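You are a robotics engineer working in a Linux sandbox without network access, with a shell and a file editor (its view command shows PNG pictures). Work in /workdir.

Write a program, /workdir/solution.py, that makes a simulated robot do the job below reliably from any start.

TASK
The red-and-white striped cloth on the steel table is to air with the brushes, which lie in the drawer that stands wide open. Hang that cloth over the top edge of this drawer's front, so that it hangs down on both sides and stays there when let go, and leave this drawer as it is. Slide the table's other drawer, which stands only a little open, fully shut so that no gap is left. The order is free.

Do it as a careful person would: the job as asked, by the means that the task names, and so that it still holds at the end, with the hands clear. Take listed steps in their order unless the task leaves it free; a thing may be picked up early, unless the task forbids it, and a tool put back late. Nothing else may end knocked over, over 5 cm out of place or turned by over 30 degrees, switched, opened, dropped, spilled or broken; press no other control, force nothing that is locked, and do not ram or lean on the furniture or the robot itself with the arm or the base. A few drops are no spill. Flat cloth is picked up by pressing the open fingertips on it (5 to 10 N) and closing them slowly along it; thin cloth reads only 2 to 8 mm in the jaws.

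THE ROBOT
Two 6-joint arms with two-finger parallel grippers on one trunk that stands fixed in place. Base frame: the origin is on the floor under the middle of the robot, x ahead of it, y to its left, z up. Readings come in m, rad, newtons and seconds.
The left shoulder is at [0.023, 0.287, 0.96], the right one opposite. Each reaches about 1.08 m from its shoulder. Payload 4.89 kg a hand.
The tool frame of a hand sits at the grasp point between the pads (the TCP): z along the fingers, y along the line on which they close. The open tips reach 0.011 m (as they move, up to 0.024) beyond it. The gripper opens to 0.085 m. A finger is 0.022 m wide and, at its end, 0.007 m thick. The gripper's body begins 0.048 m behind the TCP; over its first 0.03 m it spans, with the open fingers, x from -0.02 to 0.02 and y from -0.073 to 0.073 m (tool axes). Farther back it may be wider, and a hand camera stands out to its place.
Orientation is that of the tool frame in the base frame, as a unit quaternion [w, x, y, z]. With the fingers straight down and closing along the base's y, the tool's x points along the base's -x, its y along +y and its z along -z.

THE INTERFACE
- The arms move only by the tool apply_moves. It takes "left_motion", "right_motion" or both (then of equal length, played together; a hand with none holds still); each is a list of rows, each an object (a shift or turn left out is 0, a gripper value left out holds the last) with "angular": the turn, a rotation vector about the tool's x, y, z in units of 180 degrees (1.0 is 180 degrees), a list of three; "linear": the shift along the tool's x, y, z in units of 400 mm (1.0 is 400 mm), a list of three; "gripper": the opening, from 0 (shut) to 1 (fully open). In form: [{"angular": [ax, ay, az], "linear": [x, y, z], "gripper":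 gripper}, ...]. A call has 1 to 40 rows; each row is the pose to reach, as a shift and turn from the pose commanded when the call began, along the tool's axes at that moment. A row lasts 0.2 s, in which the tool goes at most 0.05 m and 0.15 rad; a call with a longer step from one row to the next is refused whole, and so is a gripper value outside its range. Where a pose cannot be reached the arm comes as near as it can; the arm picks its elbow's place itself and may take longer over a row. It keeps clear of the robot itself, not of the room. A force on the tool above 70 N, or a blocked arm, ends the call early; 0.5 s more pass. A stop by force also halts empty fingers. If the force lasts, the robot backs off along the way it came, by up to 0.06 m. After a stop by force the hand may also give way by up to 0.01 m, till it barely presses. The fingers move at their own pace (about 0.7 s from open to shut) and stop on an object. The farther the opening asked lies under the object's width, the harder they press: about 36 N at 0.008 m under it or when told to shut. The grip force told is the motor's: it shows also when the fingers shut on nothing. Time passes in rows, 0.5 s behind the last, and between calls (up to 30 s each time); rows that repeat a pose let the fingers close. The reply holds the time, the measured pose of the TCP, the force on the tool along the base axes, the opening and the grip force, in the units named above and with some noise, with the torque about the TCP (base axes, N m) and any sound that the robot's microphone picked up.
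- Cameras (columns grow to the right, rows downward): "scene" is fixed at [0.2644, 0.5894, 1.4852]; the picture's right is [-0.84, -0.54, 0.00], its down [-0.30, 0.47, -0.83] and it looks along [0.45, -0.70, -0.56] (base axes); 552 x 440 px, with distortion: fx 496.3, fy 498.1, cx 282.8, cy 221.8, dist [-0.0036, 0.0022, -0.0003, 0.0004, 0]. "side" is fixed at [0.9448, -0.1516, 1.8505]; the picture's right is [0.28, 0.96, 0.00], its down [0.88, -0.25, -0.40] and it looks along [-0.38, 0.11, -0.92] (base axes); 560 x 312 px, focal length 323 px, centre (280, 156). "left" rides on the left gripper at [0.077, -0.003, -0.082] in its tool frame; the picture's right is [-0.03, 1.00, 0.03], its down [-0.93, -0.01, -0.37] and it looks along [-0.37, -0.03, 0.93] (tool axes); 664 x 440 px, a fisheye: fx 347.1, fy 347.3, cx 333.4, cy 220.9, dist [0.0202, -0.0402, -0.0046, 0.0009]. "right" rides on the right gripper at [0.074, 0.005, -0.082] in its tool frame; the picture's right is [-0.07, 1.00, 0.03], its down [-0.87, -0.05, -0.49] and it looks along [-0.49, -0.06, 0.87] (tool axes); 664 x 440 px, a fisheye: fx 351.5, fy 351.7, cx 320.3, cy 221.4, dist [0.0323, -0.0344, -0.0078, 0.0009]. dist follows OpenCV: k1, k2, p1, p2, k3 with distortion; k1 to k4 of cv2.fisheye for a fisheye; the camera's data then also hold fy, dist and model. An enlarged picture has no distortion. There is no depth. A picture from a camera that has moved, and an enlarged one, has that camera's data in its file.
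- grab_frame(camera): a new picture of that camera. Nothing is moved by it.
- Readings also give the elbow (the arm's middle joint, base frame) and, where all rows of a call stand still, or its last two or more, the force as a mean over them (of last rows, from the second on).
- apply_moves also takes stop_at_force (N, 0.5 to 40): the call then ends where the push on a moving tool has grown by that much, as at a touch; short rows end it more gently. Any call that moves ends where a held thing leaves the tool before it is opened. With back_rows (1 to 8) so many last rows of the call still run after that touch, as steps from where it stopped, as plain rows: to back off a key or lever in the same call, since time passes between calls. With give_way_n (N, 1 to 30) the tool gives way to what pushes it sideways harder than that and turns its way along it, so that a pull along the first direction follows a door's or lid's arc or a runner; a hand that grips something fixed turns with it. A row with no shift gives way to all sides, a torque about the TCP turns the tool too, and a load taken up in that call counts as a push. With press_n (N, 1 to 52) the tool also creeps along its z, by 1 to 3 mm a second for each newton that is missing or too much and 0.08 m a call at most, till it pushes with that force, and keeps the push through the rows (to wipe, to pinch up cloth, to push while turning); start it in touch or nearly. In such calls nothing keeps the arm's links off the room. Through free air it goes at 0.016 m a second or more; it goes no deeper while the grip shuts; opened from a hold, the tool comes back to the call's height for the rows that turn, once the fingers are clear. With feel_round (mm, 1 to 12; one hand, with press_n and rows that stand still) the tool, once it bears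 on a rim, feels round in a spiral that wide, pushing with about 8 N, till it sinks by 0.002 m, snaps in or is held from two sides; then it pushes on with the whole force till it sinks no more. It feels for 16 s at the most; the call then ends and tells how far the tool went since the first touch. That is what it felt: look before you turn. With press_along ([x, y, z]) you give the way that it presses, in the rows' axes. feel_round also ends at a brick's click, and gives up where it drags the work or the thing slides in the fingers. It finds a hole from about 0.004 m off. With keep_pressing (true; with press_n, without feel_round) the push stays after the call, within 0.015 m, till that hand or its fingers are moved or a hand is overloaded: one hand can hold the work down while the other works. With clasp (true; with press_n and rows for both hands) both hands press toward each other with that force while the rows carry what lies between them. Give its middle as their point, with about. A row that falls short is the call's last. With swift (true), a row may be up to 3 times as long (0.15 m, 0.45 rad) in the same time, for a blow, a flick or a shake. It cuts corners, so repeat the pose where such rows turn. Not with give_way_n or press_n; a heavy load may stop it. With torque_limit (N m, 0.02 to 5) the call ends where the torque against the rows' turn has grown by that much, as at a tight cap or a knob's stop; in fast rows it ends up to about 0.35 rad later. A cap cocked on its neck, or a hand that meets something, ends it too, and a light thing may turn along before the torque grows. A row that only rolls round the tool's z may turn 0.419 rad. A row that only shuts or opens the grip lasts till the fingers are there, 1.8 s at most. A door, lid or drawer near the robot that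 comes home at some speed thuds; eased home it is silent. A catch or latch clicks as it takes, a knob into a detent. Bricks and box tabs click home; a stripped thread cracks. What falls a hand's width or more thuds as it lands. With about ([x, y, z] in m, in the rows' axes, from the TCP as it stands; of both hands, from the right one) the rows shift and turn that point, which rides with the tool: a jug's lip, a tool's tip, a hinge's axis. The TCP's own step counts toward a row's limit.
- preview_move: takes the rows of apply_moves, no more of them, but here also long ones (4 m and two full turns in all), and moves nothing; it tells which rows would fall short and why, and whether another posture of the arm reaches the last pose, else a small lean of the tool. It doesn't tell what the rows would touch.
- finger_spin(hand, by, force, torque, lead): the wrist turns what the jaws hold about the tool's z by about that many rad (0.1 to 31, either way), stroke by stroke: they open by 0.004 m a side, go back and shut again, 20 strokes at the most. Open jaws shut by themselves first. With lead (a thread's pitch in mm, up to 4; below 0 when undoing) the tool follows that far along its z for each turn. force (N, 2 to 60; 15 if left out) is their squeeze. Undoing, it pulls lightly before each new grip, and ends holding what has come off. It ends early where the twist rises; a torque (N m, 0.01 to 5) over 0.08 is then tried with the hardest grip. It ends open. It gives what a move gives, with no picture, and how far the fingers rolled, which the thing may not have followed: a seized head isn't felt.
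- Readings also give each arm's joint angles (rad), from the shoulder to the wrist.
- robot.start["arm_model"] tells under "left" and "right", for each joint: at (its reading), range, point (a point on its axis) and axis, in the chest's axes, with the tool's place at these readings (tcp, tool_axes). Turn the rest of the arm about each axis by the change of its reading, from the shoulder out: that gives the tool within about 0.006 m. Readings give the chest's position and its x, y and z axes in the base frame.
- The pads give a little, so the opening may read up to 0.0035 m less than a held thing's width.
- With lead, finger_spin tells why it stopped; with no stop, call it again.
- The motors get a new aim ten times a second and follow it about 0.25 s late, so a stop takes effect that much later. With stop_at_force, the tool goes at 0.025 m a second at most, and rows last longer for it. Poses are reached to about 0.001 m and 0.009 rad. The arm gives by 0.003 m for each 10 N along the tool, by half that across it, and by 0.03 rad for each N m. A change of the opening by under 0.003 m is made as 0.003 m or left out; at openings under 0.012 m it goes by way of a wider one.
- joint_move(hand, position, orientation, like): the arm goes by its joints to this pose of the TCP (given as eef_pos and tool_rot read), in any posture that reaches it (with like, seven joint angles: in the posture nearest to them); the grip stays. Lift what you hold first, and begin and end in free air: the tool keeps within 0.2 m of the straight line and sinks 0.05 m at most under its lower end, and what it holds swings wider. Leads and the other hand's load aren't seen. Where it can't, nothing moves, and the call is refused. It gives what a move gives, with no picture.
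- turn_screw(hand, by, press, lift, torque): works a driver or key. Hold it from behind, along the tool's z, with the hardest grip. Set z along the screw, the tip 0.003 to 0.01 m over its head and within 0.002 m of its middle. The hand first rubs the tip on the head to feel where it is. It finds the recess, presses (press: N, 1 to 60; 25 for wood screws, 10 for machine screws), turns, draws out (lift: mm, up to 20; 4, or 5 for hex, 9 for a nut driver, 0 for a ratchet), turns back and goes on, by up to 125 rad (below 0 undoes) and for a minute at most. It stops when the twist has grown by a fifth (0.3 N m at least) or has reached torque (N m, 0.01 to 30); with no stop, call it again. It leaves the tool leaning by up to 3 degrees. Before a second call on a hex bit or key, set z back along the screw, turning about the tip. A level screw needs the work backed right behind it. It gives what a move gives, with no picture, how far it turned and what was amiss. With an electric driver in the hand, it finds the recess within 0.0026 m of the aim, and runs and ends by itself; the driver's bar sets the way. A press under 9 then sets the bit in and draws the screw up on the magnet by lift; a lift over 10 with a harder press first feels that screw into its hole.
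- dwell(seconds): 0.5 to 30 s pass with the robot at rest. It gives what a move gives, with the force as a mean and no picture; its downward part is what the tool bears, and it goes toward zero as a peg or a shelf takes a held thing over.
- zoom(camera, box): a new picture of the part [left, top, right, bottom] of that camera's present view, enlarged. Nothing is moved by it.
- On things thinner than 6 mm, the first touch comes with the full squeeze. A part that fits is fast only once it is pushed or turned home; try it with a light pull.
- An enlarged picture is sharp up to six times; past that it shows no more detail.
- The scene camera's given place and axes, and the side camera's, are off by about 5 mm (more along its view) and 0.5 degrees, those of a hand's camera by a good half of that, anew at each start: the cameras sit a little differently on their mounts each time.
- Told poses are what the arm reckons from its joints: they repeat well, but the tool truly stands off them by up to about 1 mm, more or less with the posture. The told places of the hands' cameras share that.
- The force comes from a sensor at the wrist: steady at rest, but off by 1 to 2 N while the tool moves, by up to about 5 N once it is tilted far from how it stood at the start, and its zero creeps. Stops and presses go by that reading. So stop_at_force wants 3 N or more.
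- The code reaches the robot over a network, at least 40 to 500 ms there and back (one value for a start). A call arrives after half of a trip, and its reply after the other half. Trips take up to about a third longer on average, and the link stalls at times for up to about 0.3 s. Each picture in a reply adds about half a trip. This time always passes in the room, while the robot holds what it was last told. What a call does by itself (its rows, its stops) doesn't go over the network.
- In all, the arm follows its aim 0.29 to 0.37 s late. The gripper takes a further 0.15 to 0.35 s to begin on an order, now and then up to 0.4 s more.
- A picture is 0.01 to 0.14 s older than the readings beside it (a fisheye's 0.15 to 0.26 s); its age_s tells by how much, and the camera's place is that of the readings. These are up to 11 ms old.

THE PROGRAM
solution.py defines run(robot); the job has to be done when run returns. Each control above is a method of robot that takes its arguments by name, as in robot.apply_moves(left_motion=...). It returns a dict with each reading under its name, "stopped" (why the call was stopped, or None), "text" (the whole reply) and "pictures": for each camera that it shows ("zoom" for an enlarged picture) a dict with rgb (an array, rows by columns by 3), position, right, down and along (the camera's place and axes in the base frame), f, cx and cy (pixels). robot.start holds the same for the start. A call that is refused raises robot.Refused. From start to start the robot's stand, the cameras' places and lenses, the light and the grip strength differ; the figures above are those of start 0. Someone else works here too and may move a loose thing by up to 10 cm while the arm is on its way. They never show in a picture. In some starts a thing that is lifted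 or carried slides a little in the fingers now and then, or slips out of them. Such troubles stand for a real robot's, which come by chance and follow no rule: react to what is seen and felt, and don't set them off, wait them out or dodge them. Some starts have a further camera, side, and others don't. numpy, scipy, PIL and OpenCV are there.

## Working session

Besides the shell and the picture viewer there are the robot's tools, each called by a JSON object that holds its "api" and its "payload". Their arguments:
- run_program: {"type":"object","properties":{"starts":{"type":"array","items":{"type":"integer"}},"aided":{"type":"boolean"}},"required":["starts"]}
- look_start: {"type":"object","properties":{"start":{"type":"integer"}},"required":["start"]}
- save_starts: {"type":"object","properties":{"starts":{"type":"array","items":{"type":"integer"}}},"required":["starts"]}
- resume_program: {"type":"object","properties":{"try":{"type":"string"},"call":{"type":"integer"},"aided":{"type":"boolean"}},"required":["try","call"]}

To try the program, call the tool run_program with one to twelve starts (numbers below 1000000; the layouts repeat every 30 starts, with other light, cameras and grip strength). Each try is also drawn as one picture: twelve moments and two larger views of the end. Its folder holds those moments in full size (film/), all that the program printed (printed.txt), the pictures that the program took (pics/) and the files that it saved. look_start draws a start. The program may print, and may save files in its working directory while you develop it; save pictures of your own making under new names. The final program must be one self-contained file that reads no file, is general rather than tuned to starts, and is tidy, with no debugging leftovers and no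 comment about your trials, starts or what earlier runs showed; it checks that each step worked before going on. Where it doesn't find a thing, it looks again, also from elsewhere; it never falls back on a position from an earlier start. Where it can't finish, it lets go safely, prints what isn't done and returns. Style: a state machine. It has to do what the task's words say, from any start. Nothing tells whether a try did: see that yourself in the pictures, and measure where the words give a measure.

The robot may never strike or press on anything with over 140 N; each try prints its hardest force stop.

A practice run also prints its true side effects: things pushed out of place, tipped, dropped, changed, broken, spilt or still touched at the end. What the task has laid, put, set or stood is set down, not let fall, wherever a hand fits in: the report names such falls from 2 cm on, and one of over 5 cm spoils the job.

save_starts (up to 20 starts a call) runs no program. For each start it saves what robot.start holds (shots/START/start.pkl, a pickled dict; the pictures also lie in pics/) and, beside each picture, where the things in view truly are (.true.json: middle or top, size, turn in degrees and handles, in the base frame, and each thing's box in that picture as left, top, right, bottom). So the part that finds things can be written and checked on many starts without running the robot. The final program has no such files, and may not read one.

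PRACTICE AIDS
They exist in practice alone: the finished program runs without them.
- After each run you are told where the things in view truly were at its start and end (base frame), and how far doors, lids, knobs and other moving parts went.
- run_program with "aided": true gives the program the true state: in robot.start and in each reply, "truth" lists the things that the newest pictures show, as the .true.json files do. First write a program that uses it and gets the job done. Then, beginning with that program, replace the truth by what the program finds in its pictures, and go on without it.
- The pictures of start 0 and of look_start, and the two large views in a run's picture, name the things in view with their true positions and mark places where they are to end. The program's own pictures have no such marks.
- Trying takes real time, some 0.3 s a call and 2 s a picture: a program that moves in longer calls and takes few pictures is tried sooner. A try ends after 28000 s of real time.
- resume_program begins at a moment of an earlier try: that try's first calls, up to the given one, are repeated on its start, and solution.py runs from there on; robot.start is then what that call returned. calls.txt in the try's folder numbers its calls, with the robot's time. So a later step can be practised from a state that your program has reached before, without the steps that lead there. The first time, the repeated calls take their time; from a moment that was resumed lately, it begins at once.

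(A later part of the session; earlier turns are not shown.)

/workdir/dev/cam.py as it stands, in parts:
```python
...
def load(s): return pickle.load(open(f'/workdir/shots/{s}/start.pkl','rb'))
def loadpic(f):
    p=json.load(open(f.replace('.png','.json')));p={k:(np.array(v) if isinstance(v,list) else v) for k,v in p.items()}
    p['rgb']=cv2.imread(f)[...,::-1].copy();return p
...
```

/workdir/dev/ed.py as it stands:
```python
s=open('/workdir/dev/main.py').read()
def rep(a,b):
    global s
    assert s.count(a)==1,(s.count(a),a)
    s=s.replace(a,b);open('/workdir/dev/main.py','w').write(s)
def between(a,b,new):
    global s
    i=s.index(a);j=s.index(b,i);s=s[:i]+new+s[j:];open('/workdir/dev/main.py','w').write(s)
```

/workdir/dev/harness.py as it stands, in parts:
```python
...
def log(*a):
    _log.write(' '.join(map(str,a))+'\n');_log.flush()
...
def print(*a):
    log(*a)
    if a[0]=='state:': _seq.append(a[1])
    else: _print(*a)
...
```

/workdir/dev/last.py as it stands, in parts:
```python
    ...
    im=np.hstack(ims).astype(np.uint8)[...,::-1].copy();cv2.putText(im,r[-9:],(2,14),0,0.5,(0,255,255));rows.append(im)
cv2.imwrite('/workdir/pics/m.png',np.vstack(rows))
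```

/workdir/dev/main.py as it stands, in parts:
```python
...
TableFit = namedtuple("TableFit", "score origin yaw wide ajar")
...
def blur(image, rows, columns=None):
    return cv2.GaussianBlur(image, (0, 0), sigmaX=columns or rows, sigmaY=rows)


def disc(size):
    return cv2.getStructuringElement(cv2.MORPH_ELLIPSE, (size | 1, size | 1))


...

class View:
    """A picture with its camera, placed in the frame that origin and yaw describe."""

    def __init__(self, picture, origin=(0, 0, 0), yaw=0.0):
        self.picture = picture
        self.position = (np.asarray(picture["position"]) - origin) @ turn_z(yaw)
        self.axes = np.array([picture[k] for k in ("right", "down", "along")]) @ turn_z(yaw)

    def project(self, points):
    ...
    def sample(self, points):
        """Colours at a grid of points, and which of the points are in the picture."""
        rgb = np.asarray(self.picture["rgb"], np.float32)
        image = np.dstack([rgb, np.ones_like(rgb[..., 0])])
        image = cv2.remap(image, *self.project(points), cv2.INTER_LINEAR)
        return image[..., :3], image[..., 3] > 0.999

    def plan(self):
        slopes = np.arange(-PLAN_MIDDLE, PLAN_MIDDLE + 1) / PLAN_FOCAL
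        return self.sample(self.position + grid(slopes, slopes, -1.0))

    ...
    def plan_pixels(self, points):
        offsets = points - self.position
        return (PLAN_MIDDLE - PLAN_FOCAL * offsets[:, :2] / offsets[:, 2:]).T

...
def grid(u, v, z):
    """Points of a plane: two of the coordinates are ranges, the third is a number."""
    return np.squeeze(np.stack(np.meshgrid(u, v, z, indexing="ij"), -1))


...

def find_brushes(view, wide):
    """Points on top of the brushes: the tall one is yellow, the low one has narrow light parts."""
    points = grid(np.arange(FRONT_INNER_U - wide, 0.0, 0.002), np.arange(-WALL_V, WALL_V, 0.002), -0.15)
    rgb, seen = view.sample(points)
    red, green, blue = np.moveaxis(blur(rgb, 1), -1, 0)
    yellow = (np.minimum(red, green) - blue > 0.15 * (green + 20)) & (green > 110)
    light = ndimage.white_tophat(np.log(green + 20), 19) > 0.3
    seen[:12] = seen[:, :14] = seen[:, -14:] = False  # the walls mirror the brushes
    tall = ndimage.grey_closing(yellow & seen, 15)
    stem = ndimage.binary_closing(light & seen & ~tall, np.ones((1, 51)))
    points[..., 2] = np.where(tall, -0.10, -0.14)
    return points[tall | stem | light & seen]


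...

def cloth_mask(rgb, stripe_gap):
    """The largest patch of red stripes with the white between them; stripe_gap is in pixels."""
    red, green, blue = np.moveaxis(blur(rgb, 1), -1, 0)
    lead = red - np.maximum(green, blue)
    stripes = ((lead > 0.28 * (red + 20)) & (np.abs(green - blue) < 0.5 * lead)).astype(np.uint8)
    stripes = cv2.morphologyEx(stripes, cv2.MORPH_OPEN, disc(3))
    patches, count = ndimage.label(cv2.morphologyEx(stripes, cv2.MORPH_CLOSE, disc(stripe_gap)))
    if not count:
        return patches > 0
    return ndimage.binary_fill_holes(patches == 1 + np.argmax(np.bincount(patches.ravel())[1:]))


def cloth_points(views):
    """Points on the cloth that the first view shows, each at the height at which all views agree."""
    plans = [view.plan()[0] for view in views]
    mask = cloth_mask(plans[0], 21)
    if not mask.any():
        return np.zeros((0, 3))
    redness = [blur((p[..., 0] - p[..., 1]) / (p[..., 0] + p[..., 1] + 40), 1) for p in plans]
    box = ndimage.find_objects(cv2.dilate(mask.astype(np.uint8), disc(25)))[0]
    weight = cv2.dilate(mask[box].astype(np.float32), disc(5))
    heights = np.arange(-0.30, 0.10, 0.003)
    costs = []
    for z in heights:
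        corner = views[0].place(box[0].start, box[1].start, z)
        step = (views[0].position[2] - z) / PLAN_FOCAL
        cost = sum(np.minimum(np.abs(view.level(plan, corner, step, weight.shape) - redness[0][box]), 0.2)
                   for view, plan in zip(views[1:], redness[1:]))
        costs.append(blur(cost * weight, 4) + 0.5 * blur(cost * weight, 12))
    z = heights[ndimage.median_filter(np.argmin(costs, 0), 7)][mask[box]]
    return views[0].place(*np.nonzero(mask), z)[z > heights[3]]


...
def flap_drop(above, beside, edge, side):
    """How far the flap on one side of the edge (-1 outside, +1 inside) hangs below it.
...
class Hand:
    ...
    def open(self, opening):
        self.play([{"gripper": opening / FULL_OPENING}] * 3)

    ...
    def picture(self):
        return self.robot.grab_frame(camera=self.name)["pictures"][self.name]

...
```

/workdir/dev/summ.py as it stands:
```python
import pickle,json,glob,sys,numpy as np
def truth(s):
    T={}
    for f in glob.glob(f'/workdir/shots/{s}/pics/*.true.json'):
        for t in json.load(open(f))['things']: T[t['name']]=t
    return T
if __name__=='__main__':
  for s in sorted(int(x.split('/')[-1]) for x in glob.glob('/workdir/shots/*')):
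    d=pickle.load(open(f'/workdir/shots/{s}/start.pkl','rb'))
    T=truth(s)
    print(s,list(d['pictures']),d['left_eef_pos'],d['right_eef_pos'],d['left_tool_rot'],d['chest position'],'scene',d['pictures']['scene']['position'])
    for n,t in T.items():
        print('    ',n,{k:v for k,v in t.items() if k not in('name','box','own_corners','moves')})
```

{"api": "run_program", "payload": {"starts": [38,32,42,43,44,45,46,47,52,58]}}

```text
start 38: the program ran to its end; ended at 105 s after 52 calls; force stops 0; side effects: none; picture: runs/016_start38/film.png
truly, at the start (base frame, m): towel drawer middle [0.838, -0.23, 0.758], slid to 0.1 (shut 0.0, open 0.336); glass cloth middle [0.884, 0.281, 0.906], its own corners [[0.749, 0.343, 0.905], [0.751, 0.337, 0.907], [1.011, 0.34, 0.907], [1.012, 0.343, 0.905]], 56% lying open; brush drawer middle [0.556, 0.243, 0.758], slid to 0.33 (shut 0.0, open 0.336); scrubbing brush middle [0.509, 0.296, 0.758], turned -67.0 degrees; bottle brush middle [0.675, 0.254, 0.748], turned -93.0 degrees
truly, at the end (base frame, m): towel drawer middle [0.938, -0.219, 0.758], slid to -0.0 (shut 0.0, open 0.336); glass cloth middle [0.425, 0.129, 0.801], its own corners [[0.363, 0.176, 0.788], [0.351, 0.187, 0.761], [0.44, 0.198, 0.734], [0.439, 0.16, 0.727]], 19% lying open; brush drawer middle [0.556, 0.243, 0.758], slid to 0.33 (shut 0.0, open 0.336); scrubbing brush middle [0.509, 0.296, 0.758], turned -67.0 degrees; bottle brush middle [0.675, 0.254, 0.748], turned -93.0 degrees; tea towel middle [0.951, -0.239, 0.905], its own corners [[0.764, -0.103, 0.905], [0.813, -0.405, 0.905], [1.119, -0.366, 0.905], [1.07, -0.065, 0.905]], 100% lying open
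truly, parts that move: towel drawer slides from 0 (shut) to 336 (open) mm: 100 at the start, -0 to 100 on the way, -0 at the end; brush drawer slides from 0 (shut) to 336 (open) mm: 330 at the start, 330 to 330 on the way, 330 at the end
stopped: the cloth lies where the hand cannot pinch it
not done: the cloth is not hung
.. FAP op6.8 lift L0.228 drape i125 release check_hang o0 i0 find_cloth approach withdraw

start 32: the program ran to its end; ended at 447 s after 175 calls; force stops 0; side effects: bottle brush was pushed out of place; picture: runs/016_start32/film.png
truly, at the start (base frame, m): towel drawer middle [0.854, -0.349, 0.748], slid to 0.1 (shut 0.0, open 0.336); glass cloth middle [0.993, 0.144, 0.897], its own corners [[0.871, 0.23, 0.896], [0.871, 0.223, 0.898], [1.127, 0.179, 0.898], [1.129, 0.182, 0.896]], 56% lying open
truly, at the end (base frame, m): towel drawer middle [0.954, -0.357, 0.748], slid to -0.0 (shut 0.0, open 0.336); glass cloth middle [0.5, 0.139, 0.814], its own corners [[0.453, 0.108, 0.721], [0.491, 0.13, 0.779], [0.544, 0.124, 0.746], [0.561, 0.094, 0.778]], 24% lying open; brush drawer middle [0.663, 0.167, 0.748], slid to 0.3299 (shut 0.0, open 0.336); scrubbing brush middle [0.635, 0.227, 0.748], turned -70.0 degrees; bottle brush middle [0.811, 0.162, 0.738], turned -98.0 degrees; tea towel middle [0.963, -0.379, 0.896], its own corners [[0.804, -0.212, 0.896], [0.797, -0.517, 0.896], [1.105, -0.535, 0.896], [1.111, -0.23, 0.896]], 100% lying open
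truly, parts that move: towel drawer slides from 0 (shut) to 336 (open) mm: 100 at the start, -0 to 100 on the way, -0 at the end; brush drawer slides from 0 (shut) to 336 (open) mm: 330 at the start, 329.9 to 330 on the way, 329.9 at the end
done
.. FAP op7.5 lift L0.214 drape i0 drape i0 drape i0 lay_back FAP op2.4 lift L0.214 FAP op5.4 lift L0.214 FAP op0.0 FAP op0.0 FAP op4.1 lift L0.214 FAP op3.7 lift L0.196 drape i118 release check_hang o32 i62 withdraw

start 42: the program ran to its end; ended at 114 s after 44 calls; force stops 0; side effects: none; picture: runs/016_start42/film.png
truly, at the start (base frame, m): towel drawer middle [0.848, -0.356, 0.757], slid to 0.1 (shut 0.0, open 0.336); glass cloth middle [0.987, 0.138, 0.905], its own corners [[0.866, 0.223, 0.905], [0.866, 0.217, 0.906], [1.122, 0.173, 0.906], [1.124, 0.175, 0.905]], 56% lying open; scrubbing brush middle [0.668, 0.223, 0.757], turned -94.0 degrees; brush drawer middle [0.695, 0.157, 0.757], slid to 0.2921 (shut 0.0, open 0.336)
truly, at the end (base frame, m): towel drawer middle [0.948, -0.364, 0.757], slid to 0.0 (shut 0.0, open 0.336); glass cloth middle [0.55, 0.086, 0.81], its own corners [[0.568, 0.09, 0.813], [0.505, 0.124, 0.717], [0.574, 0.219, 0.796], [0.591, 0.024, 0.716]], 30% lying open; brush drawer middle [0.695, 0.157, 0.757], slid to 0.2921 (shut 0.0, open 0.336); scrubbing brush middle [0.668, 0.223, 0.757], turned -94.0 degrees; bottle brush middle [0.822, 0.148, 0.747], turned -94.0 degrees; tea towel middle [0.958, -0.386, 0.905], its own corners [[0.799, -0.218, 0.905], [0.792, -0.524, 0.905], [1.099, -0.542, 0.905], [1.106, -0.237, 0.905]], 100% lying open; glass cloth middle [1.014, 0.366, 0.905], its own corners [[0.882, 0.434, 0.905], [0.883, 0.428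, 0.906], [1.143, 0.42, 0.906], [1.144, 0.423, 0.905]], 56% lying open
truly, parts that move: towel drawer slides from 0 (shut) to 336 (open) mm: 100 at the start, -0 to 100 on the way, 0 at the end; brush drawer slides from 0 (shut) to 336 (open) mm: 292.1 at the start, 292.1 to 292.1 on the way, 292.1 at the end
done
.. FAP op12.9 lift L0.282 drape i67 release check_hang o74 i72 withdraw

start 43: the program ran to its end; ended at 93 s after 44 calls; force stops 0; side effects: none; picture: runs/016_start43/film.png
truly, at the start (base frame, m): towel drawer middle [0.819, -0.369, 0.749], slid to 0.1 (shut 0.0, open 0.336); glass cloth middle [0.953, 0.126, 0.898], its own corners [[0.831, 0.21, 0.897], [0.831, 0.204, 0.899], [1.088, 0.162, 0.899], [1.09, 0.165, 0.897]], 56% lying open; brush drawer middle [0.634, 0.145, 0.749], slid to 0.3191 (shut 0.0, open 0.336); scrubbing brush middle [0.606, 0.21, 0.749], turned -94.0 degrees; bottle brush middle [0.762, 0.136, 0.739], turned -94.0 degrees
truly, at the end (base frame, m): towel drawer middle [0.918, -0.376, 0.749], slid to 0.0 (shut 0.0, open 0.336); glass cloth middle [0.476, 0.088, 0.793], its own corners [[0.434, 0.152, 0.73], [0.427, 0.146, 0.727], [0.515, 0.151, 0.756], [0.515, 0.144, 0.741]], 20% lying open; brush drawer middle [0.634, 0.145, 0.749], slid to 0.3191 (shut 0.0, open 0.336); scrubbing brush middle [0.606, 0.21, 0.749], turned -94.0 degrees; bottle brush middle [0.762, 0.136, 0.739], turned -94.0 degrees; tea towel middle [0.928, -0.398, 0.897], its own corners [[0.768, -0.231, 0.897], [0.763, -0.537, 0.897], [1.071, -0.553, 0.897], [1.075, -0.247, 0.897]], 100% lying open
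truly, parts that move: towel drawer slides from 0 (shut) to 336 (open) mm: 100 at the start, -0 to 100 on the way, 0 at the end; brush drawer slides from 0 (shut) to 336 (open) mm: 319.1 at the start, 319.1 to 319.1 on the way, 319.1 at the end
done
.. FAP op4.4 lift L0.216 drape i110 release check_hang o102 i82 withdraw

start 44: the program ran to its end; ended at 93 s after 43 calls; force stops 0; side effects: none; picture: runs/016_start44/film.png
truly, at the start (base frame, m): towel drawer middle [0.835, -0.321, 0.753], slid to 0.1 (shut 0.0, open 0.336); glass cloth middle [0.929, 0.183, 0.902], its own corners [[0.801, 0.257, 0.901], [0.801, 0.251, 0.903], [1.06, 0.23, 0.903], [1.062, 0.233, 0.901]], 56% lying open
truly, at the end (base frame, m): towel drawer middle [0.935, -0.319, 0.753], slid to 0.0 (shut 0.0, open 0.336); glass cloth middle [0.492, 0.09, 0.795], its own corners [[0.437, 0.153, 0.754], [0.431, 0.151, 0.761], [0.518, 0.143, 0.723], [0.516, 0.147, 0.722]], 18% lying open; brush drawer middle [0.639, 0.177, 0.753], slid to 0.2896 (shut 0.0, open 0.336); scrubbing brush middle [0.606, 0.239, 0.753], turned -89.0 degrees; bottle brush middle [0.767, 0.178, 0.743], turned -89.0 degrees; tea towel middle [0.947, -0.341, 0.901], its own corners [[0.773, -0.188, 0.901], [0.794, -0.493, 0.901], [1.102, -0.483, 0.901], [1.081, -0.179, 0.901]], 100% lying open; glass cloth middle [0.935, 0.413, 0.902], its own corners [[0.798, 0.469, 0.901], [0.799, 0.463, 0.903], [1.059, 0.478, 0.903], [1.06, 0.481, 0.901]], 56% lying open
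truly, parts that move: towel drawer slides from 0 (shut) to 336 (open) mm: 100 at the start, -0 to 100 on the way, 0 at the end; brush drawer slides from 0 (shut) to 336 (open) mm: 289.6 at the start, 289.6 to 289.6 on the way, 289.6 at the end
done
.. FAP op7.2 lift L0.218 drape i114 release check_hang o174 i121 withdraw

start 45: the program ran to its end; ended at 92 s after 44 calls; force stops 0; side effects: none; picture: runs/016_start45/film.png
truly, at the start (base frame, m): towel drawer middle [0.908, -0.291, 0.752], slid to 0.1 (shut 0.0, open 0.336); glass cloth middle [0.966, 0.219, 0.901], its own corners [[0.833, 0.284, 0.9], [0.834, 0.278, 0.902], [1.094, 0.275, 0.902], [1.095, 0.278, 0.9]], 56% lying open; scrubbing brush middle [0.63, 0.252, 0.752], turned -85.0 degrees; brush drawer middle [0.668, 0.191, 0.752], slid to 0.2993 (shut 0.0, open 0.336)
truly, at the end (base frame, m): towel drawer middle [1.008, -0.282, 0.752], slid to -0.0 (shut 0.0, open 0.336); glass cloth middle [0.528, 0.091, 0.795], its own corners [[0.463, 0.145, 0.758], [0.459, 0.144, 0.76], [0.551, 0.153, 0.729], [0.55, 0.151, 0.723]], 20% lying open; brush drawer middle [0.668, 0.191, 0.752], slid to 0.2993 (shut 0.0, open 0.336); scrubbing brush middle [0.63, 0.252, 0.752], turned -85.0 degrees; bottle brush middle [0.795, 0.202, 0.743], turned -85.0 degrees; tea towel middle [1.021, -0.303, 0.9], its own corners [[0.837, -0.162, 0.9], [0.879, -0.465, 0.9], [1.185, -0.434, 0.9], [1.143, -0.132, 0.9]], 100% lying open
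truly, parts that move: towel drawer slides from 0 (shut) to 336 (open) mm: 100 at the start, -0 to 100 on the way, -0 at the end; brush drawer slides from 0 (shut) to 336 (open) mm: 299.3 at the start, 299.3 to 299.3 on the way, 299.3 at the end
done
.. FAP op6.8 lift L0.220 drape i93 release check_hang o72 i106 withdraw

start 46: the program ran to its end; ended at 96 s after 44 calls; force stops 0; side effects: none; picture: runs/016_start46/film.png
truly, at the start (base frame, m): towel drawer middle [0.865, -0.339, 0.744], slid to 0.1 (shut 0.0, open 0.336); glass cloth middle [0.97, 0.163, 0.892], its own corners [[0.844, 0.24, 0.891], [0.844, 0.234, 0.893], [1.103, 0.207, 0.893], [1.104, 0.21, 0.891]], 56% lying open; brush drawer middle [0.64, 0.163, 0.744], slid to 0.33 (shut 0.0, open 0.336)
truly, at the end (base frame, m): towel drawer middle [0.965, -0.34, 0.744], slid to 0.0 (shut 0.0, open 0.336); glass cloth middle [0.491, 0.078, 0.786], its own corners [[0.435, 0.143, 0.746], [0.432, 0.141, 0.751], [0.519, 0.131, 0.714], [0.517, 0.135, 0.713]], 19% lying open; brush drawer middle [0.64, 0.163, 0.744], slid to 0.33 (shut 0.0, open 0.336); scrubbing brush middle [0.61, 0.215, 0.744], turned -44.0 degrees; bottle brush middle [0.765, 0.167, 0.734], turned -93.0 degrees; tea towel middle [0.976, -0.362, 0.891], its own corners [[0.807, -0.205, 0.891], [0.82, -0.51, 0.891], [1.128, -0.507, 0.891], [1.114, -0.202, 0.891]], 100% lying open
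truly, parts that move: towel drawer slides from 0 (shut) to 336 (open) mm: 100 at the start, -0 to 100 on the way, 0 at the end; brush drawer slides from 0 (shut) to 336 (open) mm: 330 at the start, 330 to 330 on the way, 330 at the end
done
.. FAP op7.3 lift L0.222 drape i132 release check_hang o165 i119 withdraw

start 47: the program ran to its end; ended at 97 s after 44 calls; force stops 0; side effects: none; picture: runs/016_start47/film.png
truly, at the start (base frame, m): towel drawer middle [0.873, -0.301, 0.746], slid to 0.1 (shut 0.0, open 0.336); glass cloth middle [0.983, 0.2, 0.895], its own corners [[0.857, 0.278, 0.894], [0.857, 0.272, 0.896], [1.116, 0.242, 0.896], [1.117, 0.245, 0.894]], 56% lying open; brush drawer middle [0.652, 0.203, 0.746], slid to 0.33 (shut 0.0, open 0.336); scrubbing brush middle [0.631, 0.267, 0.746], turned -100.0 degrees
truly, at the end (base frame, m): towel drawer middle [0.973, -0.303, 0.746], slid to 0.0 (shut 0.0, open 0.336); glass cloth middle [0.503, 0.118, 0.788], its own corners [[0.448, 0.184, 0.748], [0.444, 0.182, 0.754], [0.53, 0.171, 0.716], [0.529, 0.175, 0.716]], 19% lying open; brush drawer middle [0.652, 0.203, 0.746], slid to 0.33 (shut 0.0, open 0.336); scrubbing brush middle [0.631, 0.267, 0.746], turned -100.0 degrees; bottle brush middle [0.783, 0.192, 0.736], turned -98.0 degrees; tea towel middle [0.983, -0.325, 0.894], its own corners [[0.815, -0.166, 0.894], [0.826, -0.472, 0.894], [1.134, -0.472, 0.894], [1.123, -0.167, 0.894]], 100% lying open
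truly, parts that move: towel drawer slides from 0 (shut) to 336 (open) mm: 100 at the start, -0 to 100 on the way, 0 at the end; brush drawer slides from 0 (shut) to 336 (open) mm: 330 at the start, 330 to 330 on the way, 330 at the end
done
.. FAP op6.8 lift L0.222 drape i124 release check_hang o167 i109 withdraw

start 52: the program ran to its end; ended at 104 s after 96 calls; force stops 0; side effects: none; picture: runs/016_start52/film.png
truly, at the start (base frame, m): towel drawer middle [0.851, -0.372, 0.76], slid to 0.1 (shut 0.0, open 0.336); glass cloth middle [0.997, 0.12, 0.908], its own corners [[0.877, 0.207, 0.907], [0.877, 0.201, 0.909], [1.132, 0.153, 0.909], [1.134, 0.155, 0.907]], 56% lying open; brush drawer middle [0.692, 0.145, 0.76], slid to 0.3054 (shut 0.0, open 0.336); scrubbing brush middle [0.665, 0.211, 0.76], turned -95.0 degrees; tea towel middle [0.96, -0.404, 0.907], its own corners [[0.803, -0.233, 0.907], [0.792, -0.538, 0.907], [1.099, -0.561, 0.907], [1.11, -0.256, 0.907]], 100% lying open
truly, at the end (base frame, m): towel drawer middle [0.95, -0.381, 0.76], slid to 0.0 (shut 0.0, open 0.336); glass cloth middle [0.925, 0.137, 0.906], its own corners [[0.815, 0.21, 0.884], [0.807, 0.203, 0.884], [1.053, 0.185, 0.909], [1.059, 0.184, 0.907]], 53% lying open; brush drawer middle [0.692, 0.145, 0.76], slid to 0.3054 (shut 0.0, open 0.336); bottle brush middle [0.819, 0.133, 0.75], turned -95.0 degrees; scrubbing brush middle [0.665, 0.211, 0.76], turned -95.0 degrees; glass cloth middle [1.027, 0.348, 0.908], its own corners [[0.896, 0.418, 0.907], [0.897, 0.411, 0.909], [1.157, 0.4, 0.909], [1.158, 0.402, 0.907]], 56% lying open
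truly, parts that move: towel drawer slides from 0 (shut) to 336 (open) mm: 100 at the start, 0 to 100 on the way, 0 at the end; brush drawer slides from 0 (shut) to 336 (open) mm: 305.4 at the start, 305.4 to 305.4 on the way, 305.4 at the end
stopped: the cloth lies where the hand cannot pinch it
not done: the cloth is not hung
.. FAP op4.8 lift L0.068 lay_back find_cloth approach withdraw

start 58: the program ran to its end; ended at 113 s after 44 calls; force stops 0; side effects: none; picture: runs/016_start58/film.png
truly, at the start (base frame, m): towel drawer middle [0.837, -0.346, 0.743], slid to 0.1 (shut 0.0, open 0.336); glass cloth middle [0.96, 0.151, 0.892], its own corners [[0.836, 0.233, 0.891], [0.836, 0.227, 0.893], [1.094, 0.191, 0.893], [1.096, 0.194, 0.891]], 56% lying open; brush drawer middle [0.63, 0.164, 0.743], slid to 0.33 (shut 0.0, open 0.336); tea towel middle [0.947, -0.373, 0.891], its own corners [[0.783, -0.21, 0.891], [0.786, -0.516, 0.891], [1.094, -0.524, 0.891], [1.091, -0.219, 0.891]], 100% lying open; scrubbing brush middle [0.614, 0.222, 0.743], turned -142.0 degrees
truly, at the end (base frame, m): towel drawer middle [0.937, -0.351, 0.743], slid to 0.0 (shut 0.0, open 0.336); glass cloth middle [0.48, 0.075, 0.795], its own corners [[0.437, 0.129, 0.758], [0.409, 0.122, 0.734], [0.511, 0.163, 0.74], [0.504, 0.065, 0.712]], 26% lying open; brush drawer middle [0.63, 0.164, 0.743], slid to 0.33 (shut 0.0, open 0.336); scrubbing brush middle [0.614, 0.222, 0.743], turned -142.0 degrees; bottle brush middle [0.757, 0.158, 0.734], turned -93.0 degrees; tea towel middle [0.947, -0.373, 0.891], its own corners [[0.783, -0.21, 0.891], [0.786, -0.516, 0.891], [1.094, -0.524, 0.891], [1.091, -0.219, 0.891]], 100% lying open
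truly, parts that move: towel drawer slides from 0 (shut) to 336 (open) mm: 100 at the start, -0 to 100 on the way, 0 at the end; brush drawer slides from 0 (shut) to 336 (open) mm: 330 at the start, 330 to 330 on the way, 330 at the end
done
.. [thud] FAP op5.9 lift L0.228 drape i73 release check_hang o166 i81 withdraw
```

```bash
cd /workdir; cat > dev/pics.py <<'EOF'
import sys,glob,cv2,numpy as np
# pics.py cols width run:first:last ...
cols,W=int(sys.argv[1]),int(sys.argv[2]);ims=[]
for a in sys.argv[3:]:
    r,i,j=a.split(':');fs=sorted(glob.glob(f'/workdir/runs/{r}/pics/*.png'))
    for k,f in list(enumerate(fs))[int(i):int(j)]:
        im=cv2.resize(cv2.imread(f),(W,int(W*0.665)),interpolation=cv2.INTER_AREA);cv2.putText(im,f'{r[9:]} #{k} '+f.split('/')[-1][:-4],(2,12),0,0.42,(0,255,255));ims.append(im)
ims+=[0*ims[0]]*(-len(ims)%cols)
cv2.imwrite('/workdir/pics/m.png',np.vstack([np.hstack(ims[i:i+cols]) for i in range(0,len(ims),cols)]))
EOF
python dev/pics.py 5 320 016_start38:12:18 016_start52:11:14 016_start32:12:23; grep -A9 "state: lift" runs/016_start52/log.txt | cut -c1-170; grep -A3 "state: lift" runs/016_start32/log.txt | grep left| cut -c1-170
```

```text
state: lift
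  t=73.7 right 5 [-0.275, -0.424, 0.061, 1.568, 0.006, 1.001] F [1.5, -2.1, -1.1] op 0.0853  
  t=75.4 left 24 [0.066, 0.012, 0.095, -1.675, 0.003, -0.0] F [0.0, 0.1, -0.9] op 0.0044  
state: lay_back
  t=77.1 left 11 [0.061, 0.005, 0.106, -1.622, 0.008, 0.003] F [0.5, -0.1, -0.7] op 0.0044  
  t=79.2 left 3 [0.061, 0.005, 0.106, -1.622, 0.008, 0.003] F [0.4, 0.0, -0.4] op 0.0403  
  t=80.9 left 4 [0.02, 0.004, 0.186, -1.622, 0.008, 0.003] F [0.1, -0.2, -0.3] op 0.0403  
state: find_cloth
  t=84.6 left 14 [0.0, -0.0, 0.2, -0.002, 0.247, -0.007] F [0.2, -1.5, -1.8] op 0.0853  
  t=86.8 left 3 [-0.06, 0.04, 0.2, -0.002, 0.251, 0.005] F [0.1, -1.8, -1.5] op 0.0853  
  t=75.3 left 25 [-0.231, -0.085, 0.258, -1.578, -0.001, 0.001] F [0.1, 0.1, -0.4] op 0.0037  
  t=181.4 left 37 [-0.229, -0.085, 0.258, -1.569, -0.007, 0.001] F [0.4, 0.1, -0.2] op 0.0024  
  t=183.9 left 3 [-0.229, -0.085, 0.258, -1.569, -0.007, 0.001] F [0.2, 0.2, 0.0] op 0.0704  
  t=250.4 left 32 [-0.23, -0.085, 0.258, -1.575, -0.007, 0.004] F [0.0, 0.3, -0.2] op 0.0054  
  t=252.9 left 3 [-0.23, -0.085, 0.258, -1.572, -0.007, 0.004] F [0.4, 0.2, -0.2] op 0.0704  
  t=373.9 left 31 [-0.233, -0.085, 0.258, -1.572, 0.001, -0.001] F [0.2, 0.3, -0.1] op 0.0037  
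  t=376.4 left 3 [-0.232, -0.085, 0.258, -1.572, 0.001, -0.001] F [0.3, 0.2, 0.1] op 0.0704  
  t=420.0 left 32 [-0.231, -0.084, 0.257, -1.567, 0.0, 0.0] F [0.3, 0.3, 0.2] op 0.0037  
```

View /workdir/pics/m.png

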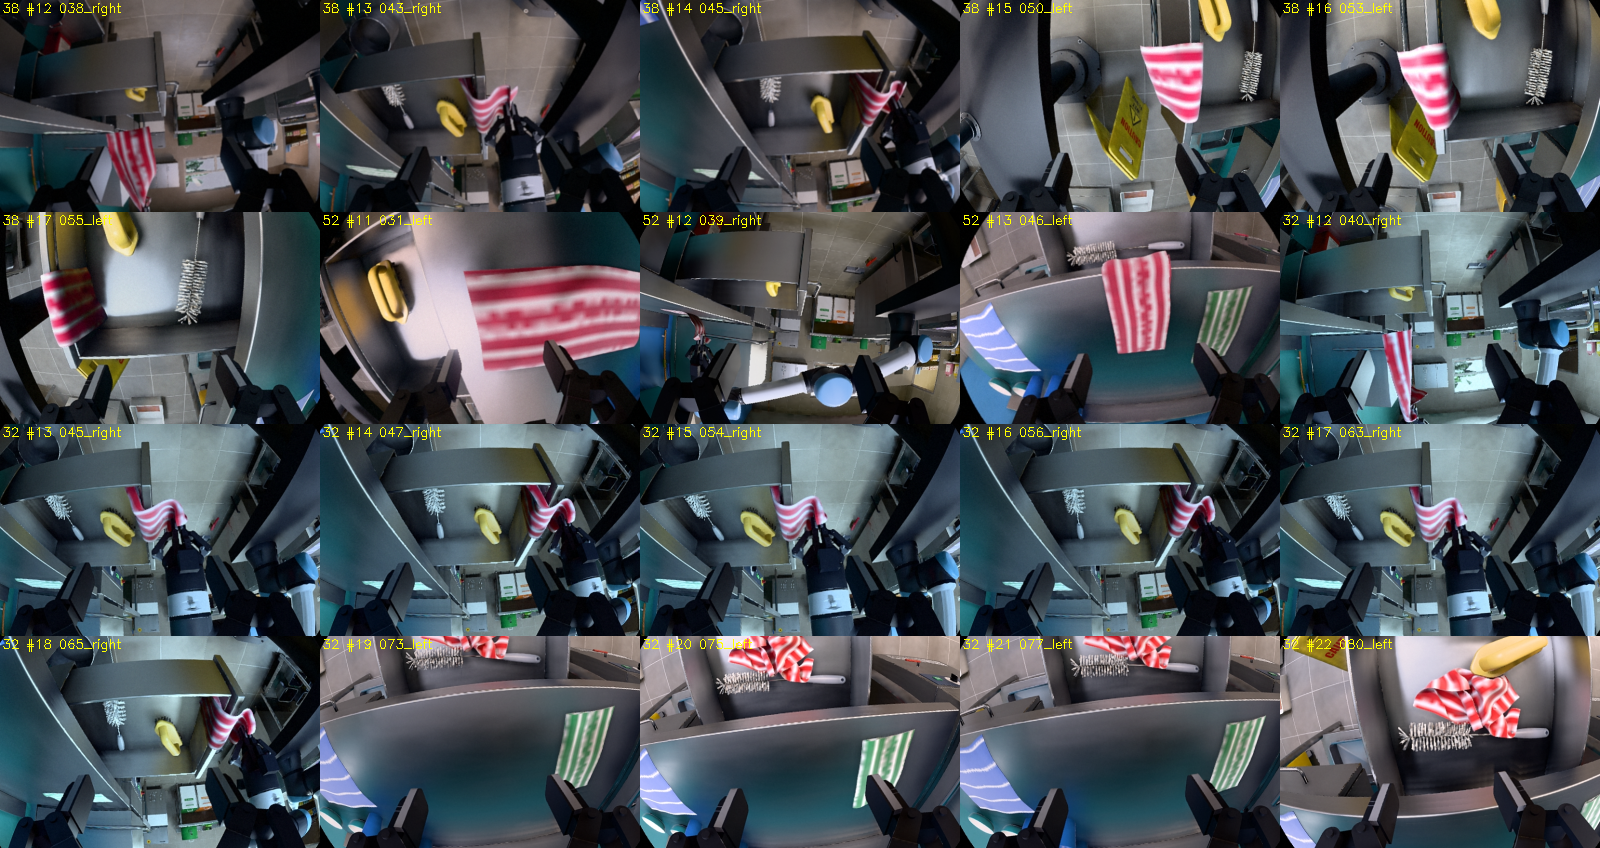

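```bash
cd /workdir/dev; python - <<'EOF'
from ed import *
between('def cloth_mask','def cloth_points','''def cloth_mask(rgb, stripe_gap):
    """The reddest patch of stripes with the white between them; stripe_gap is in pixels."""
    red, green, blue = np.moveaxis(blur(rgb, 1), -1, 0)
    redness = (red - green) / (red + 20)
    stripes = (redness > 0.27) & (green - blue < 0.35 * (red - green)) & (red > blue)
    print_on_yellow = ndimage.grey_closing(yellow_mask(rgb), stripe_gap)
    stripes = cv2.morphologyEx((stripes & ~print_on_yellow).astype(np.uint8), cv2.MORPH_OPEN, disc(3))
    patches, count = ndimage.label(cv2.morphologyEx(stripes, cv2.MORPH_CLOSE, disc(stripe_gap)))
    if not count:
        return patches > 0
    strength = np.bincount(patches.ravel(), (stripes * (redness - 0.25) * red).ravel())
    return ndimage.binary_fill_holes(patches == np.argmax(strength))


''')
rep('''def find_brushes''','''def yellow_mask(rgb):
    red, green, blue = np.moveaxis(blur(rgb, 1), -1, 0)
    lead = np.minimum(red, green) - blue
    return (lead > 0.15 * (green + 20)) & (lead > red - green)


def find_brushes''')
rep('''    red, green, blue = np.moveaxis(blur(rgb, 1), -1, 0)
    yellow = (np.minimum(red, green) - blue > 0.15 * (green + 20)) & (green > 110)
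    light = ndimage.white_tophat(np.log(green + 20), 19) > 0.3''','''    yellow = yellow_mask(rgb) & (rgb[..., 1] > 110)
    light = ndimage.white_tophat(np.log(blur(rgb[..., 1], 1) + 20), 19) > 0.3''')
EOF
cat > t2.py <<'EOF'
import sys,glob,cv2,pickle,numpy as np
from cam import loadpic
import main as M
rows=[]
for r in sys.argv[1:]:
    D=pickle.load(open(r+'/dump.pkl','rb'));T=M.TableFit(*D[-1][2]);e=D[-1][1]['edge']
    fs=sorted(glob.glob(r+'/pics/*.png'));V=[M.View(loadpic(f),T.origin,T.yaw) for f in fs[13:18]];ims=[]
    for v in V:
        p=v.plan()[0];m=M.cloth_mask(p,21).astype(np.uint8);im=p.astype(np.uint8)[...,::-1].copy()
        cv2.drawContours(im,cv2.findContours(m,cv2.RETR_EXTERNAL,cv2.CHAIN_APPROX_NONE)[0],-1,(0,255,0),2)
        a,b=v.plan_pixels(e[None]-[0,0,0.03])[:,0];ims.append(cv2.resize(cv2.getRectSubPix(im,(380,300),(b,a)),(160,126),interpolation=cv2.INTER_AREA))
    print(r[-3:],np.round([M.flap_drop(V[0],V[1],e,1),M.flap_drop(V[3],V[2],e,-1),M.flap_drop(V[3],V[4],e,1)],3))
    rows.append(np.hstack(ims))
rows+=[0*rows[0]]*(len(rows)%2)
cv2.imwrite('../pics/m.png',np.vstack([np.hstack(rows[i:i+2]) for i in range(0,len(rows),2)]))
EOF
python t2.py ../runs/016_start{32,38,42,43,44,45,46,47,58}
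python - <<'EOF'
import glob,cv2,numpy as np
import main as M
out=[]
for f in glob.glob('../shots/*/pics/000_[lr]*t.png')+glob.glob('../runs/01[26]*/pics/000_[lr]*t.png'):
    rgb=cv2.imread(f)[...,::-1].astype(np.float32);r,g,b=np.moveaxis(M.blur(rgb,1),-1,0);x=(r-g)/(r+20)
    out.append((np.percentile(x,90),np.percentile(x,99.7),f[3:-4]))
out.sort();print(out[-4:]);out.sort(key=lambda o:o[1]);print(out[:5])
EOF
```

```text
t32 [0.058 0.007 0.   ]
t38 [0.083 0.069 0.098]
t42 [0.067 0.074 0.074]
t43 [0.099 0.099 0.089]
t44 [0.107 0.085 0.118]
t45 [0.071 0.072 0.114]
t46 [0.111 0.165 0.122]
t47 [0.114 0.076 0.109]
t58 [0.073 0.106 0.101]
[(np.float32(0.15605518), np.float32(0.5056125), 'shots/14/pics/000_left'), (np.float32(0.1563288), np.float32(0.3454235), 'shots/8/pics/000_right'), (np.float32(0.16083094), np.float32(0.2952633), 'runs/012_start40/pics/000_right'), (np.float32(0.16296831), np.float32(0.5045387), 'shots/27/pics/000_left')]
[(np.float32(-0.06889715), np.float32(0.15202484), 'runs/012_start32/pics/000_right'), (np.float32(-0.06889715), np.float32(0.15202484), 'runs/016_start32/pics/000_right'), (np.float32(0.041032355), np.float32(0.18961042), 'runs/012_start30/pics/000_right'), (np.float32(-0.007720303), np.float32(0.22289805), 'shots/12/pics/000_right'), (np.float32(0.058687434), np.float32(0.23045735), 'shots/0/pics/000_right')]
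```

View /workdir/pics/m.png

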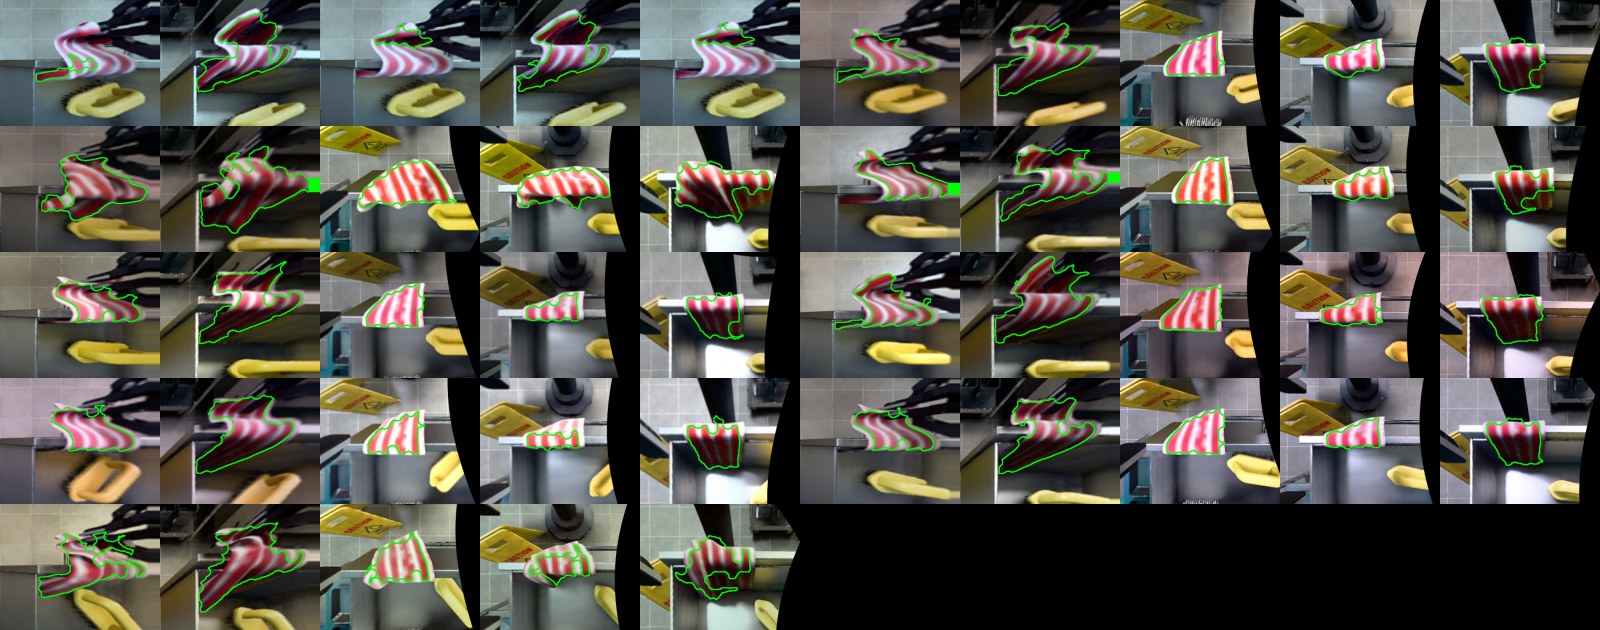

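```bash
cd /workdir/dev; python - <<'EOF'
from ed import *
rep('''class View:''','''def white_balanced(rgb):
    """The picture with the colour cast taken out that its light, nearly grey parts show."""
    rgb = np.asarray(rgb, np.float32)
    pixels = rgb[::3, ::3].reshape(-1, 3) + 1
    grey = pixels[(pixels.max(1) < 1.45 * pixels.min(1)) & (pixels.max(1) < 250)]
    if len(grey) < 100:
        return rgb
    light = grey[grey[:, 0] >= np.percentile(grey[:, 0], 75)]
    return rgb / np.median(light / light[:, 1:2], axis=0)


class View:''')
rep('''        rgb = np.asarray(self.picture["rgb"], np.float32)
''','''        rgb = white_balanced(self.picture["rgb"])
''')
rep("redness > 0.27","redness > 0.22");rep("redness - 0.25","redness - 0.2")
EOF
python t2.py ../runs/016_start{32,38,42,43,44,45,46,47,58}; cp ../pics/m.png ../pics/m1.png
cat > t3.py <<'EOF'
import sys,glob,cv2,pickle,numpy as np
from cam import loadpic
import main as M
rows=[]
for r in sys.argv[1:]:
    D=pickle.load(open(r+'/dump.pkl','rb'));T=M.TableFit(*D[-1][2]);e=D[-1][1]['edge']
    fs=sorted(glob.glob(r+'/pics/*.png'));V=lambda i:M.View(loadpic(fs[i]),T.origin,T.yaw);ims=[]
    P=[(V(8).plan()[0][450:950,250:750],21),(V(11).plan()[0][250:850,50:650],45),(V(12).sample(e+[0.07,0,0.29]+M.grid(np.arange(-0.16,0.16,0.002),0,-np.arange(0,0.42,0.002)))[0],15),(V(7).plan()[0][200:750,200:750],21)]
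    for p,g in P:
        m=M.cloth_mask(np.ascontiguousarray(p),g).astype(np.uint8);im=np.clip(p,0,255).astype(np.uint8)[...,::-1].copy()
        im=cv2.resize(im,(110,110),interpolation=cv2.INTER_AREA);m=cv2.resize(m,(110,110))
        cv2.drawContours(im,cv2.findContours(m,cv2.RETR_EXTERNAL,cv2.CHAIN_APPROX_NONE)[0],-1,(0,255,0),1);ims.append(im)
    rows.append(np.hstack(ims))
rows+=[0*rows[0]]*(-len(rows)%4)
cv2.imwrite('../pics/m.png',np.vstack([np.hstack(rows[i:i+4]) for i in range(0,len(rows),4)]))
EOF
python t3.py ../runs/016_* ../runs/012_start{30,31,33,34,35,36,37,39,40,41}
```

```text
t32 [0.065 0.002 0.078]
t38 [0.083 0.069 0.097]
t42 [0.069 0.068 0.074]
t43 [0.079 0.091 0.092]
t44 [0.1   0.076 0.116]
t45 [0.069 0.072 0.114]
t46 [0.111 0.04  0.122]
t47 [0.112 0.075 0.112]
t58 [0.074 0.056 0.089]
```

View /workdir/pics/m.png

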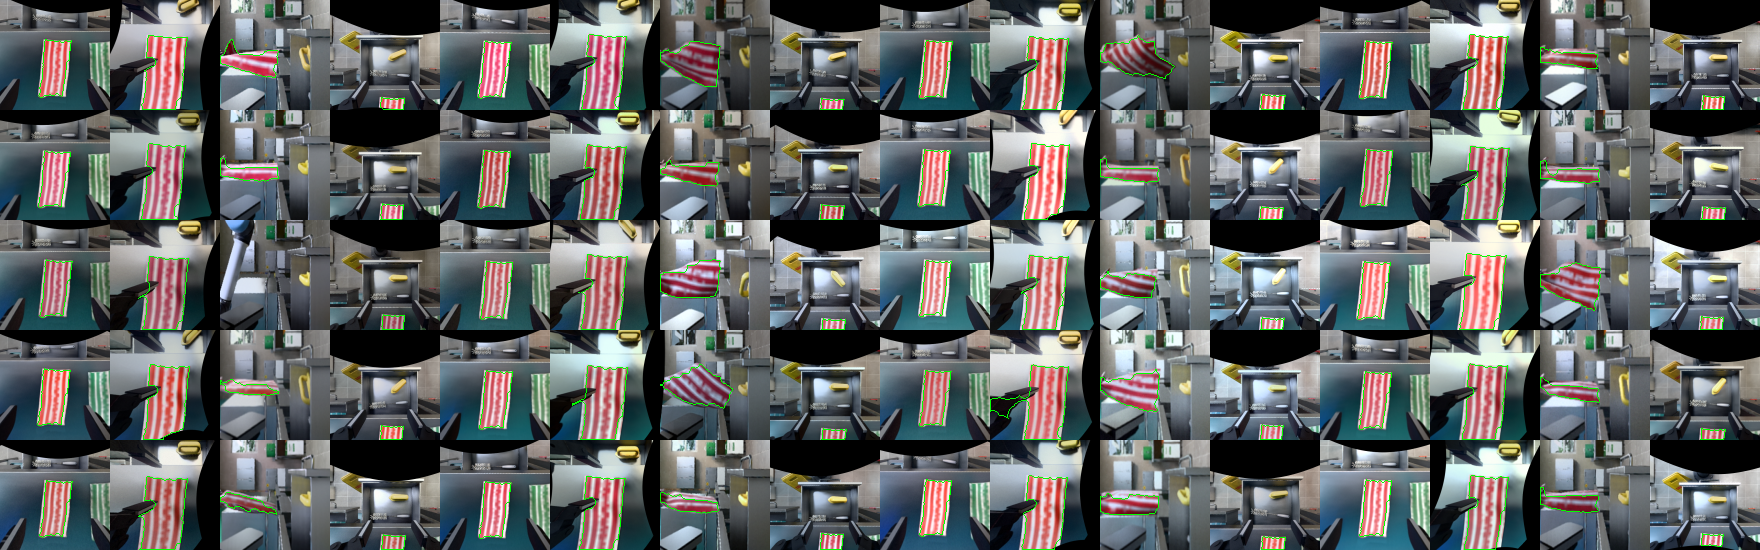

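```bash
cd /workdir/dev; python - <<'EOF'
from ed import *
between('def yellow_mask','def find_brushes','''def yellowness(rgb):
    red, green, blue = np.moveaxis(blur(rgb, 1), -1, 0)
    lead = np.minimum(red, green) - blue
    return np.where(lead > red - green, lead / (green + 20), 0)


''')
rep("yellow = yellow_mask(rgb) &","yellow = (yellowness(rgb) > 0.15) &")
rep("ndimage.grey_closing(yellow_mask(rgb), stripe_gap)","ndimage.maximum_filter(yellowness(rgb), 13) > 0.35")
rep("redness = (red - green) / (red + 20)\n","redness = (red - green) / (red + 50)\n")
rep("redness > 0.22","redness > 0.2");rep("redness - 0.2)","redness - 0.18)")
EOF
python t2.py ../runs/016_start{32,38,42,43,44,45,46,47,58}; sed -n '/^class Hand/,$p' main.py | head -5
```

```text
t32 [0.063 0.002 0.074]
t38 [0.106 0.069 0.098]
t42 [0.074 0.068 0.07 ]
t43 [0.079 0.091 0.092]
t44 [0.107 0.082 0.116]
t45 [0.069 0.072 0.114]
t46 [0.111 0.081 0.125]
t47 [0.112 0.075 0.112]
t58 [0.073 0.064 0.091]
class Hand:
    """One arm with its gripper and camera, driven in the table frame."""

    def __init__(self, robot, name):
        self.robot, self.name, self.reply = robot, name, robot.start
```

```bash
cd /workdir; python dev/pics.py 6 260 016_start32:22:58; grep -A4 "state: pinch" runs/016_start32/log.txt | grep left | cut -c1-130
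```

```text
  t=55.0 left 9 [0.064, 0.019, 0.035, -1.673, -0.001, 0.001] F [0.0, 0.1, 0.2] op 0.0704  
  t=57.5 left 15 [0.064, 0.019, 0.018, -1.673, 0.001, 0.001] F [-0.4, 0.2, 2.2] op 0.0704  stopped in row 9 (left hand): the force
  t=67.6 left 21 [0.065, 0.019, 0.025, -1.67, 0.004, 0.001] F [-0.7, 0.7, 6.1] op 0.0075  
  t=155.0 left 24 [-0.081, -0.079, -0.041, -0.006, -0.004, -0.006] F [0.0, 0.4, 0.4] op 0.07  
  t=160.7 left 24 [-0.081, -0.08, -0.152, 0.002, 0.002, -0.002] F [-0.2, 0.5, 0.2] op 0.07  
  t=163.2 left 15 [-0.081, -0.079, -0.172, 0.002, 0.002, -0.002] F [0.3, 0.5, 1.8] op 0.07  stopped in row 9 (left hand): the forc
  t=170.9 left 21 [-0.08, -0.079, -0.164, 0.006, 0.008, 0.004] F [1.0, -0.5, 8.2] op 0.0024  
  t=205.0 left 24 [-0.18, -0.135, -0.041, -1.831, 0.003, -0.0] F [0.0, 0.0, 0.4] op 0.0704  
  t=210.8 left 24 [-0.18, -0.135, -0.152, -1.831, -0.003, -0.003] F [0.0, 0.4, 0.3] op 0.0704  
  t=213.2 left 15 [-0.18, -0.135, -0.17, -1.831, -0.009, -0.002] F [-0.2, 0.4, 2.3] op 0.0704  stopped in row 9 (left hand): the f
  t=241.9 left 21 [-0.179, -0.136, -0.163, -1.831, 0.003, -0.0] F [-0.6, 0.9, 6.8] op 0.0054  
  t=273.6 left 24 [-0.139, -0.139, -0.04, -1.572, -0.004, 0.001] F [-0.1, 0.2, 0.5] op 0.0704  
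  t=279.3 left 24 [-0.139, -0.139, -0.153, -1.572, 0.007, -0.004] F [-0.3, -0.2, 2.1] op 0.0704  
  t=280.5 left 15 [-0.138, -0.139, -0.153, -1.572, 0.006, -0.005] F [-0.6, 1.2, 1.6] op 0.0704  stopped in row 3 (left hand): the 
  t=286.0 left 21 [-0.138, -0.139, -0.153, -1.569, 0.002, -0.007] F [-1.0, -0.7, 6.2] op 0.0  
  t=312.4 left 24 [-0.138, -0.139, -0.041, -1.569, -0.0, 0.006] F [0.0, 0.4, 0.3] op 0.0704  
  t=318.1 left 24 [-0.138, -0.139, -0.153, -1.569, 0.003, -0.003] F [-0.3, 0.3, 1.6] op 0.0704  
  t=319.4 left 15 [-0.138, -0.139, -0.153, -1.572, 0.003, -0.008] F [0.3, 0.9, 0.9] op 0.0704  stopped in row 3 (left hand): the f
  t=325.0 left 21 [-0.138, -0.14, -0.153, -1.575, -0.001, -0.01] F [-1.1, -0.2, 6.5] op 0.0  
  t=351.5 left 24 [-0.129, -0.138, -0.042, -1.567, -0.003, 0.003] F [-0.3, 0.3, 0.6] op 0.0704  
  t=357.1 left 24 [-0.13, -0.138, -0.152, -1.575, 0.004, -0.001] F [0.2, 0.6, 0.6] op 0.0704  
  t=359.5 left 15 [-0.129, -0.138, -0.17, -1.575, 0.003, 0.0] F [0.4, 0.5, 2.0] op 0.0704  stopped in row 8 (left hand): the force
  t=365.6 left 21 [-0.129, -0.138, -0.162, -1.572, 0.001, -0.001] F [-0.8, 1.3, 6.3] op 0.0041  
  t=395.9 left 24 [-0.177, -0.099, -0.042, -0.783, -0.002, 0.001] F [0.1, 0.5, 0.9] op 0.0704  
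  t=401.6 left 24 [-0.176, -0.099, -0.153, -0.783, -0.002, 0.001] F [0.0, 0.6, 0.8] op 0.0704  
  t=404.0 left 15 [-0.177, -0.099, -0.171, -0.783, 0.001, 0.002] F [0.0, 0.7, 2.2] op 0.0704  stopped in row 9 (left hand): the fo
  t=411.4 left 21 [-0.176, -0.099, -0.163, -0.785, 0.007, 0.002] F [0.1, 1.8, 6.5] op 0.0037  
```

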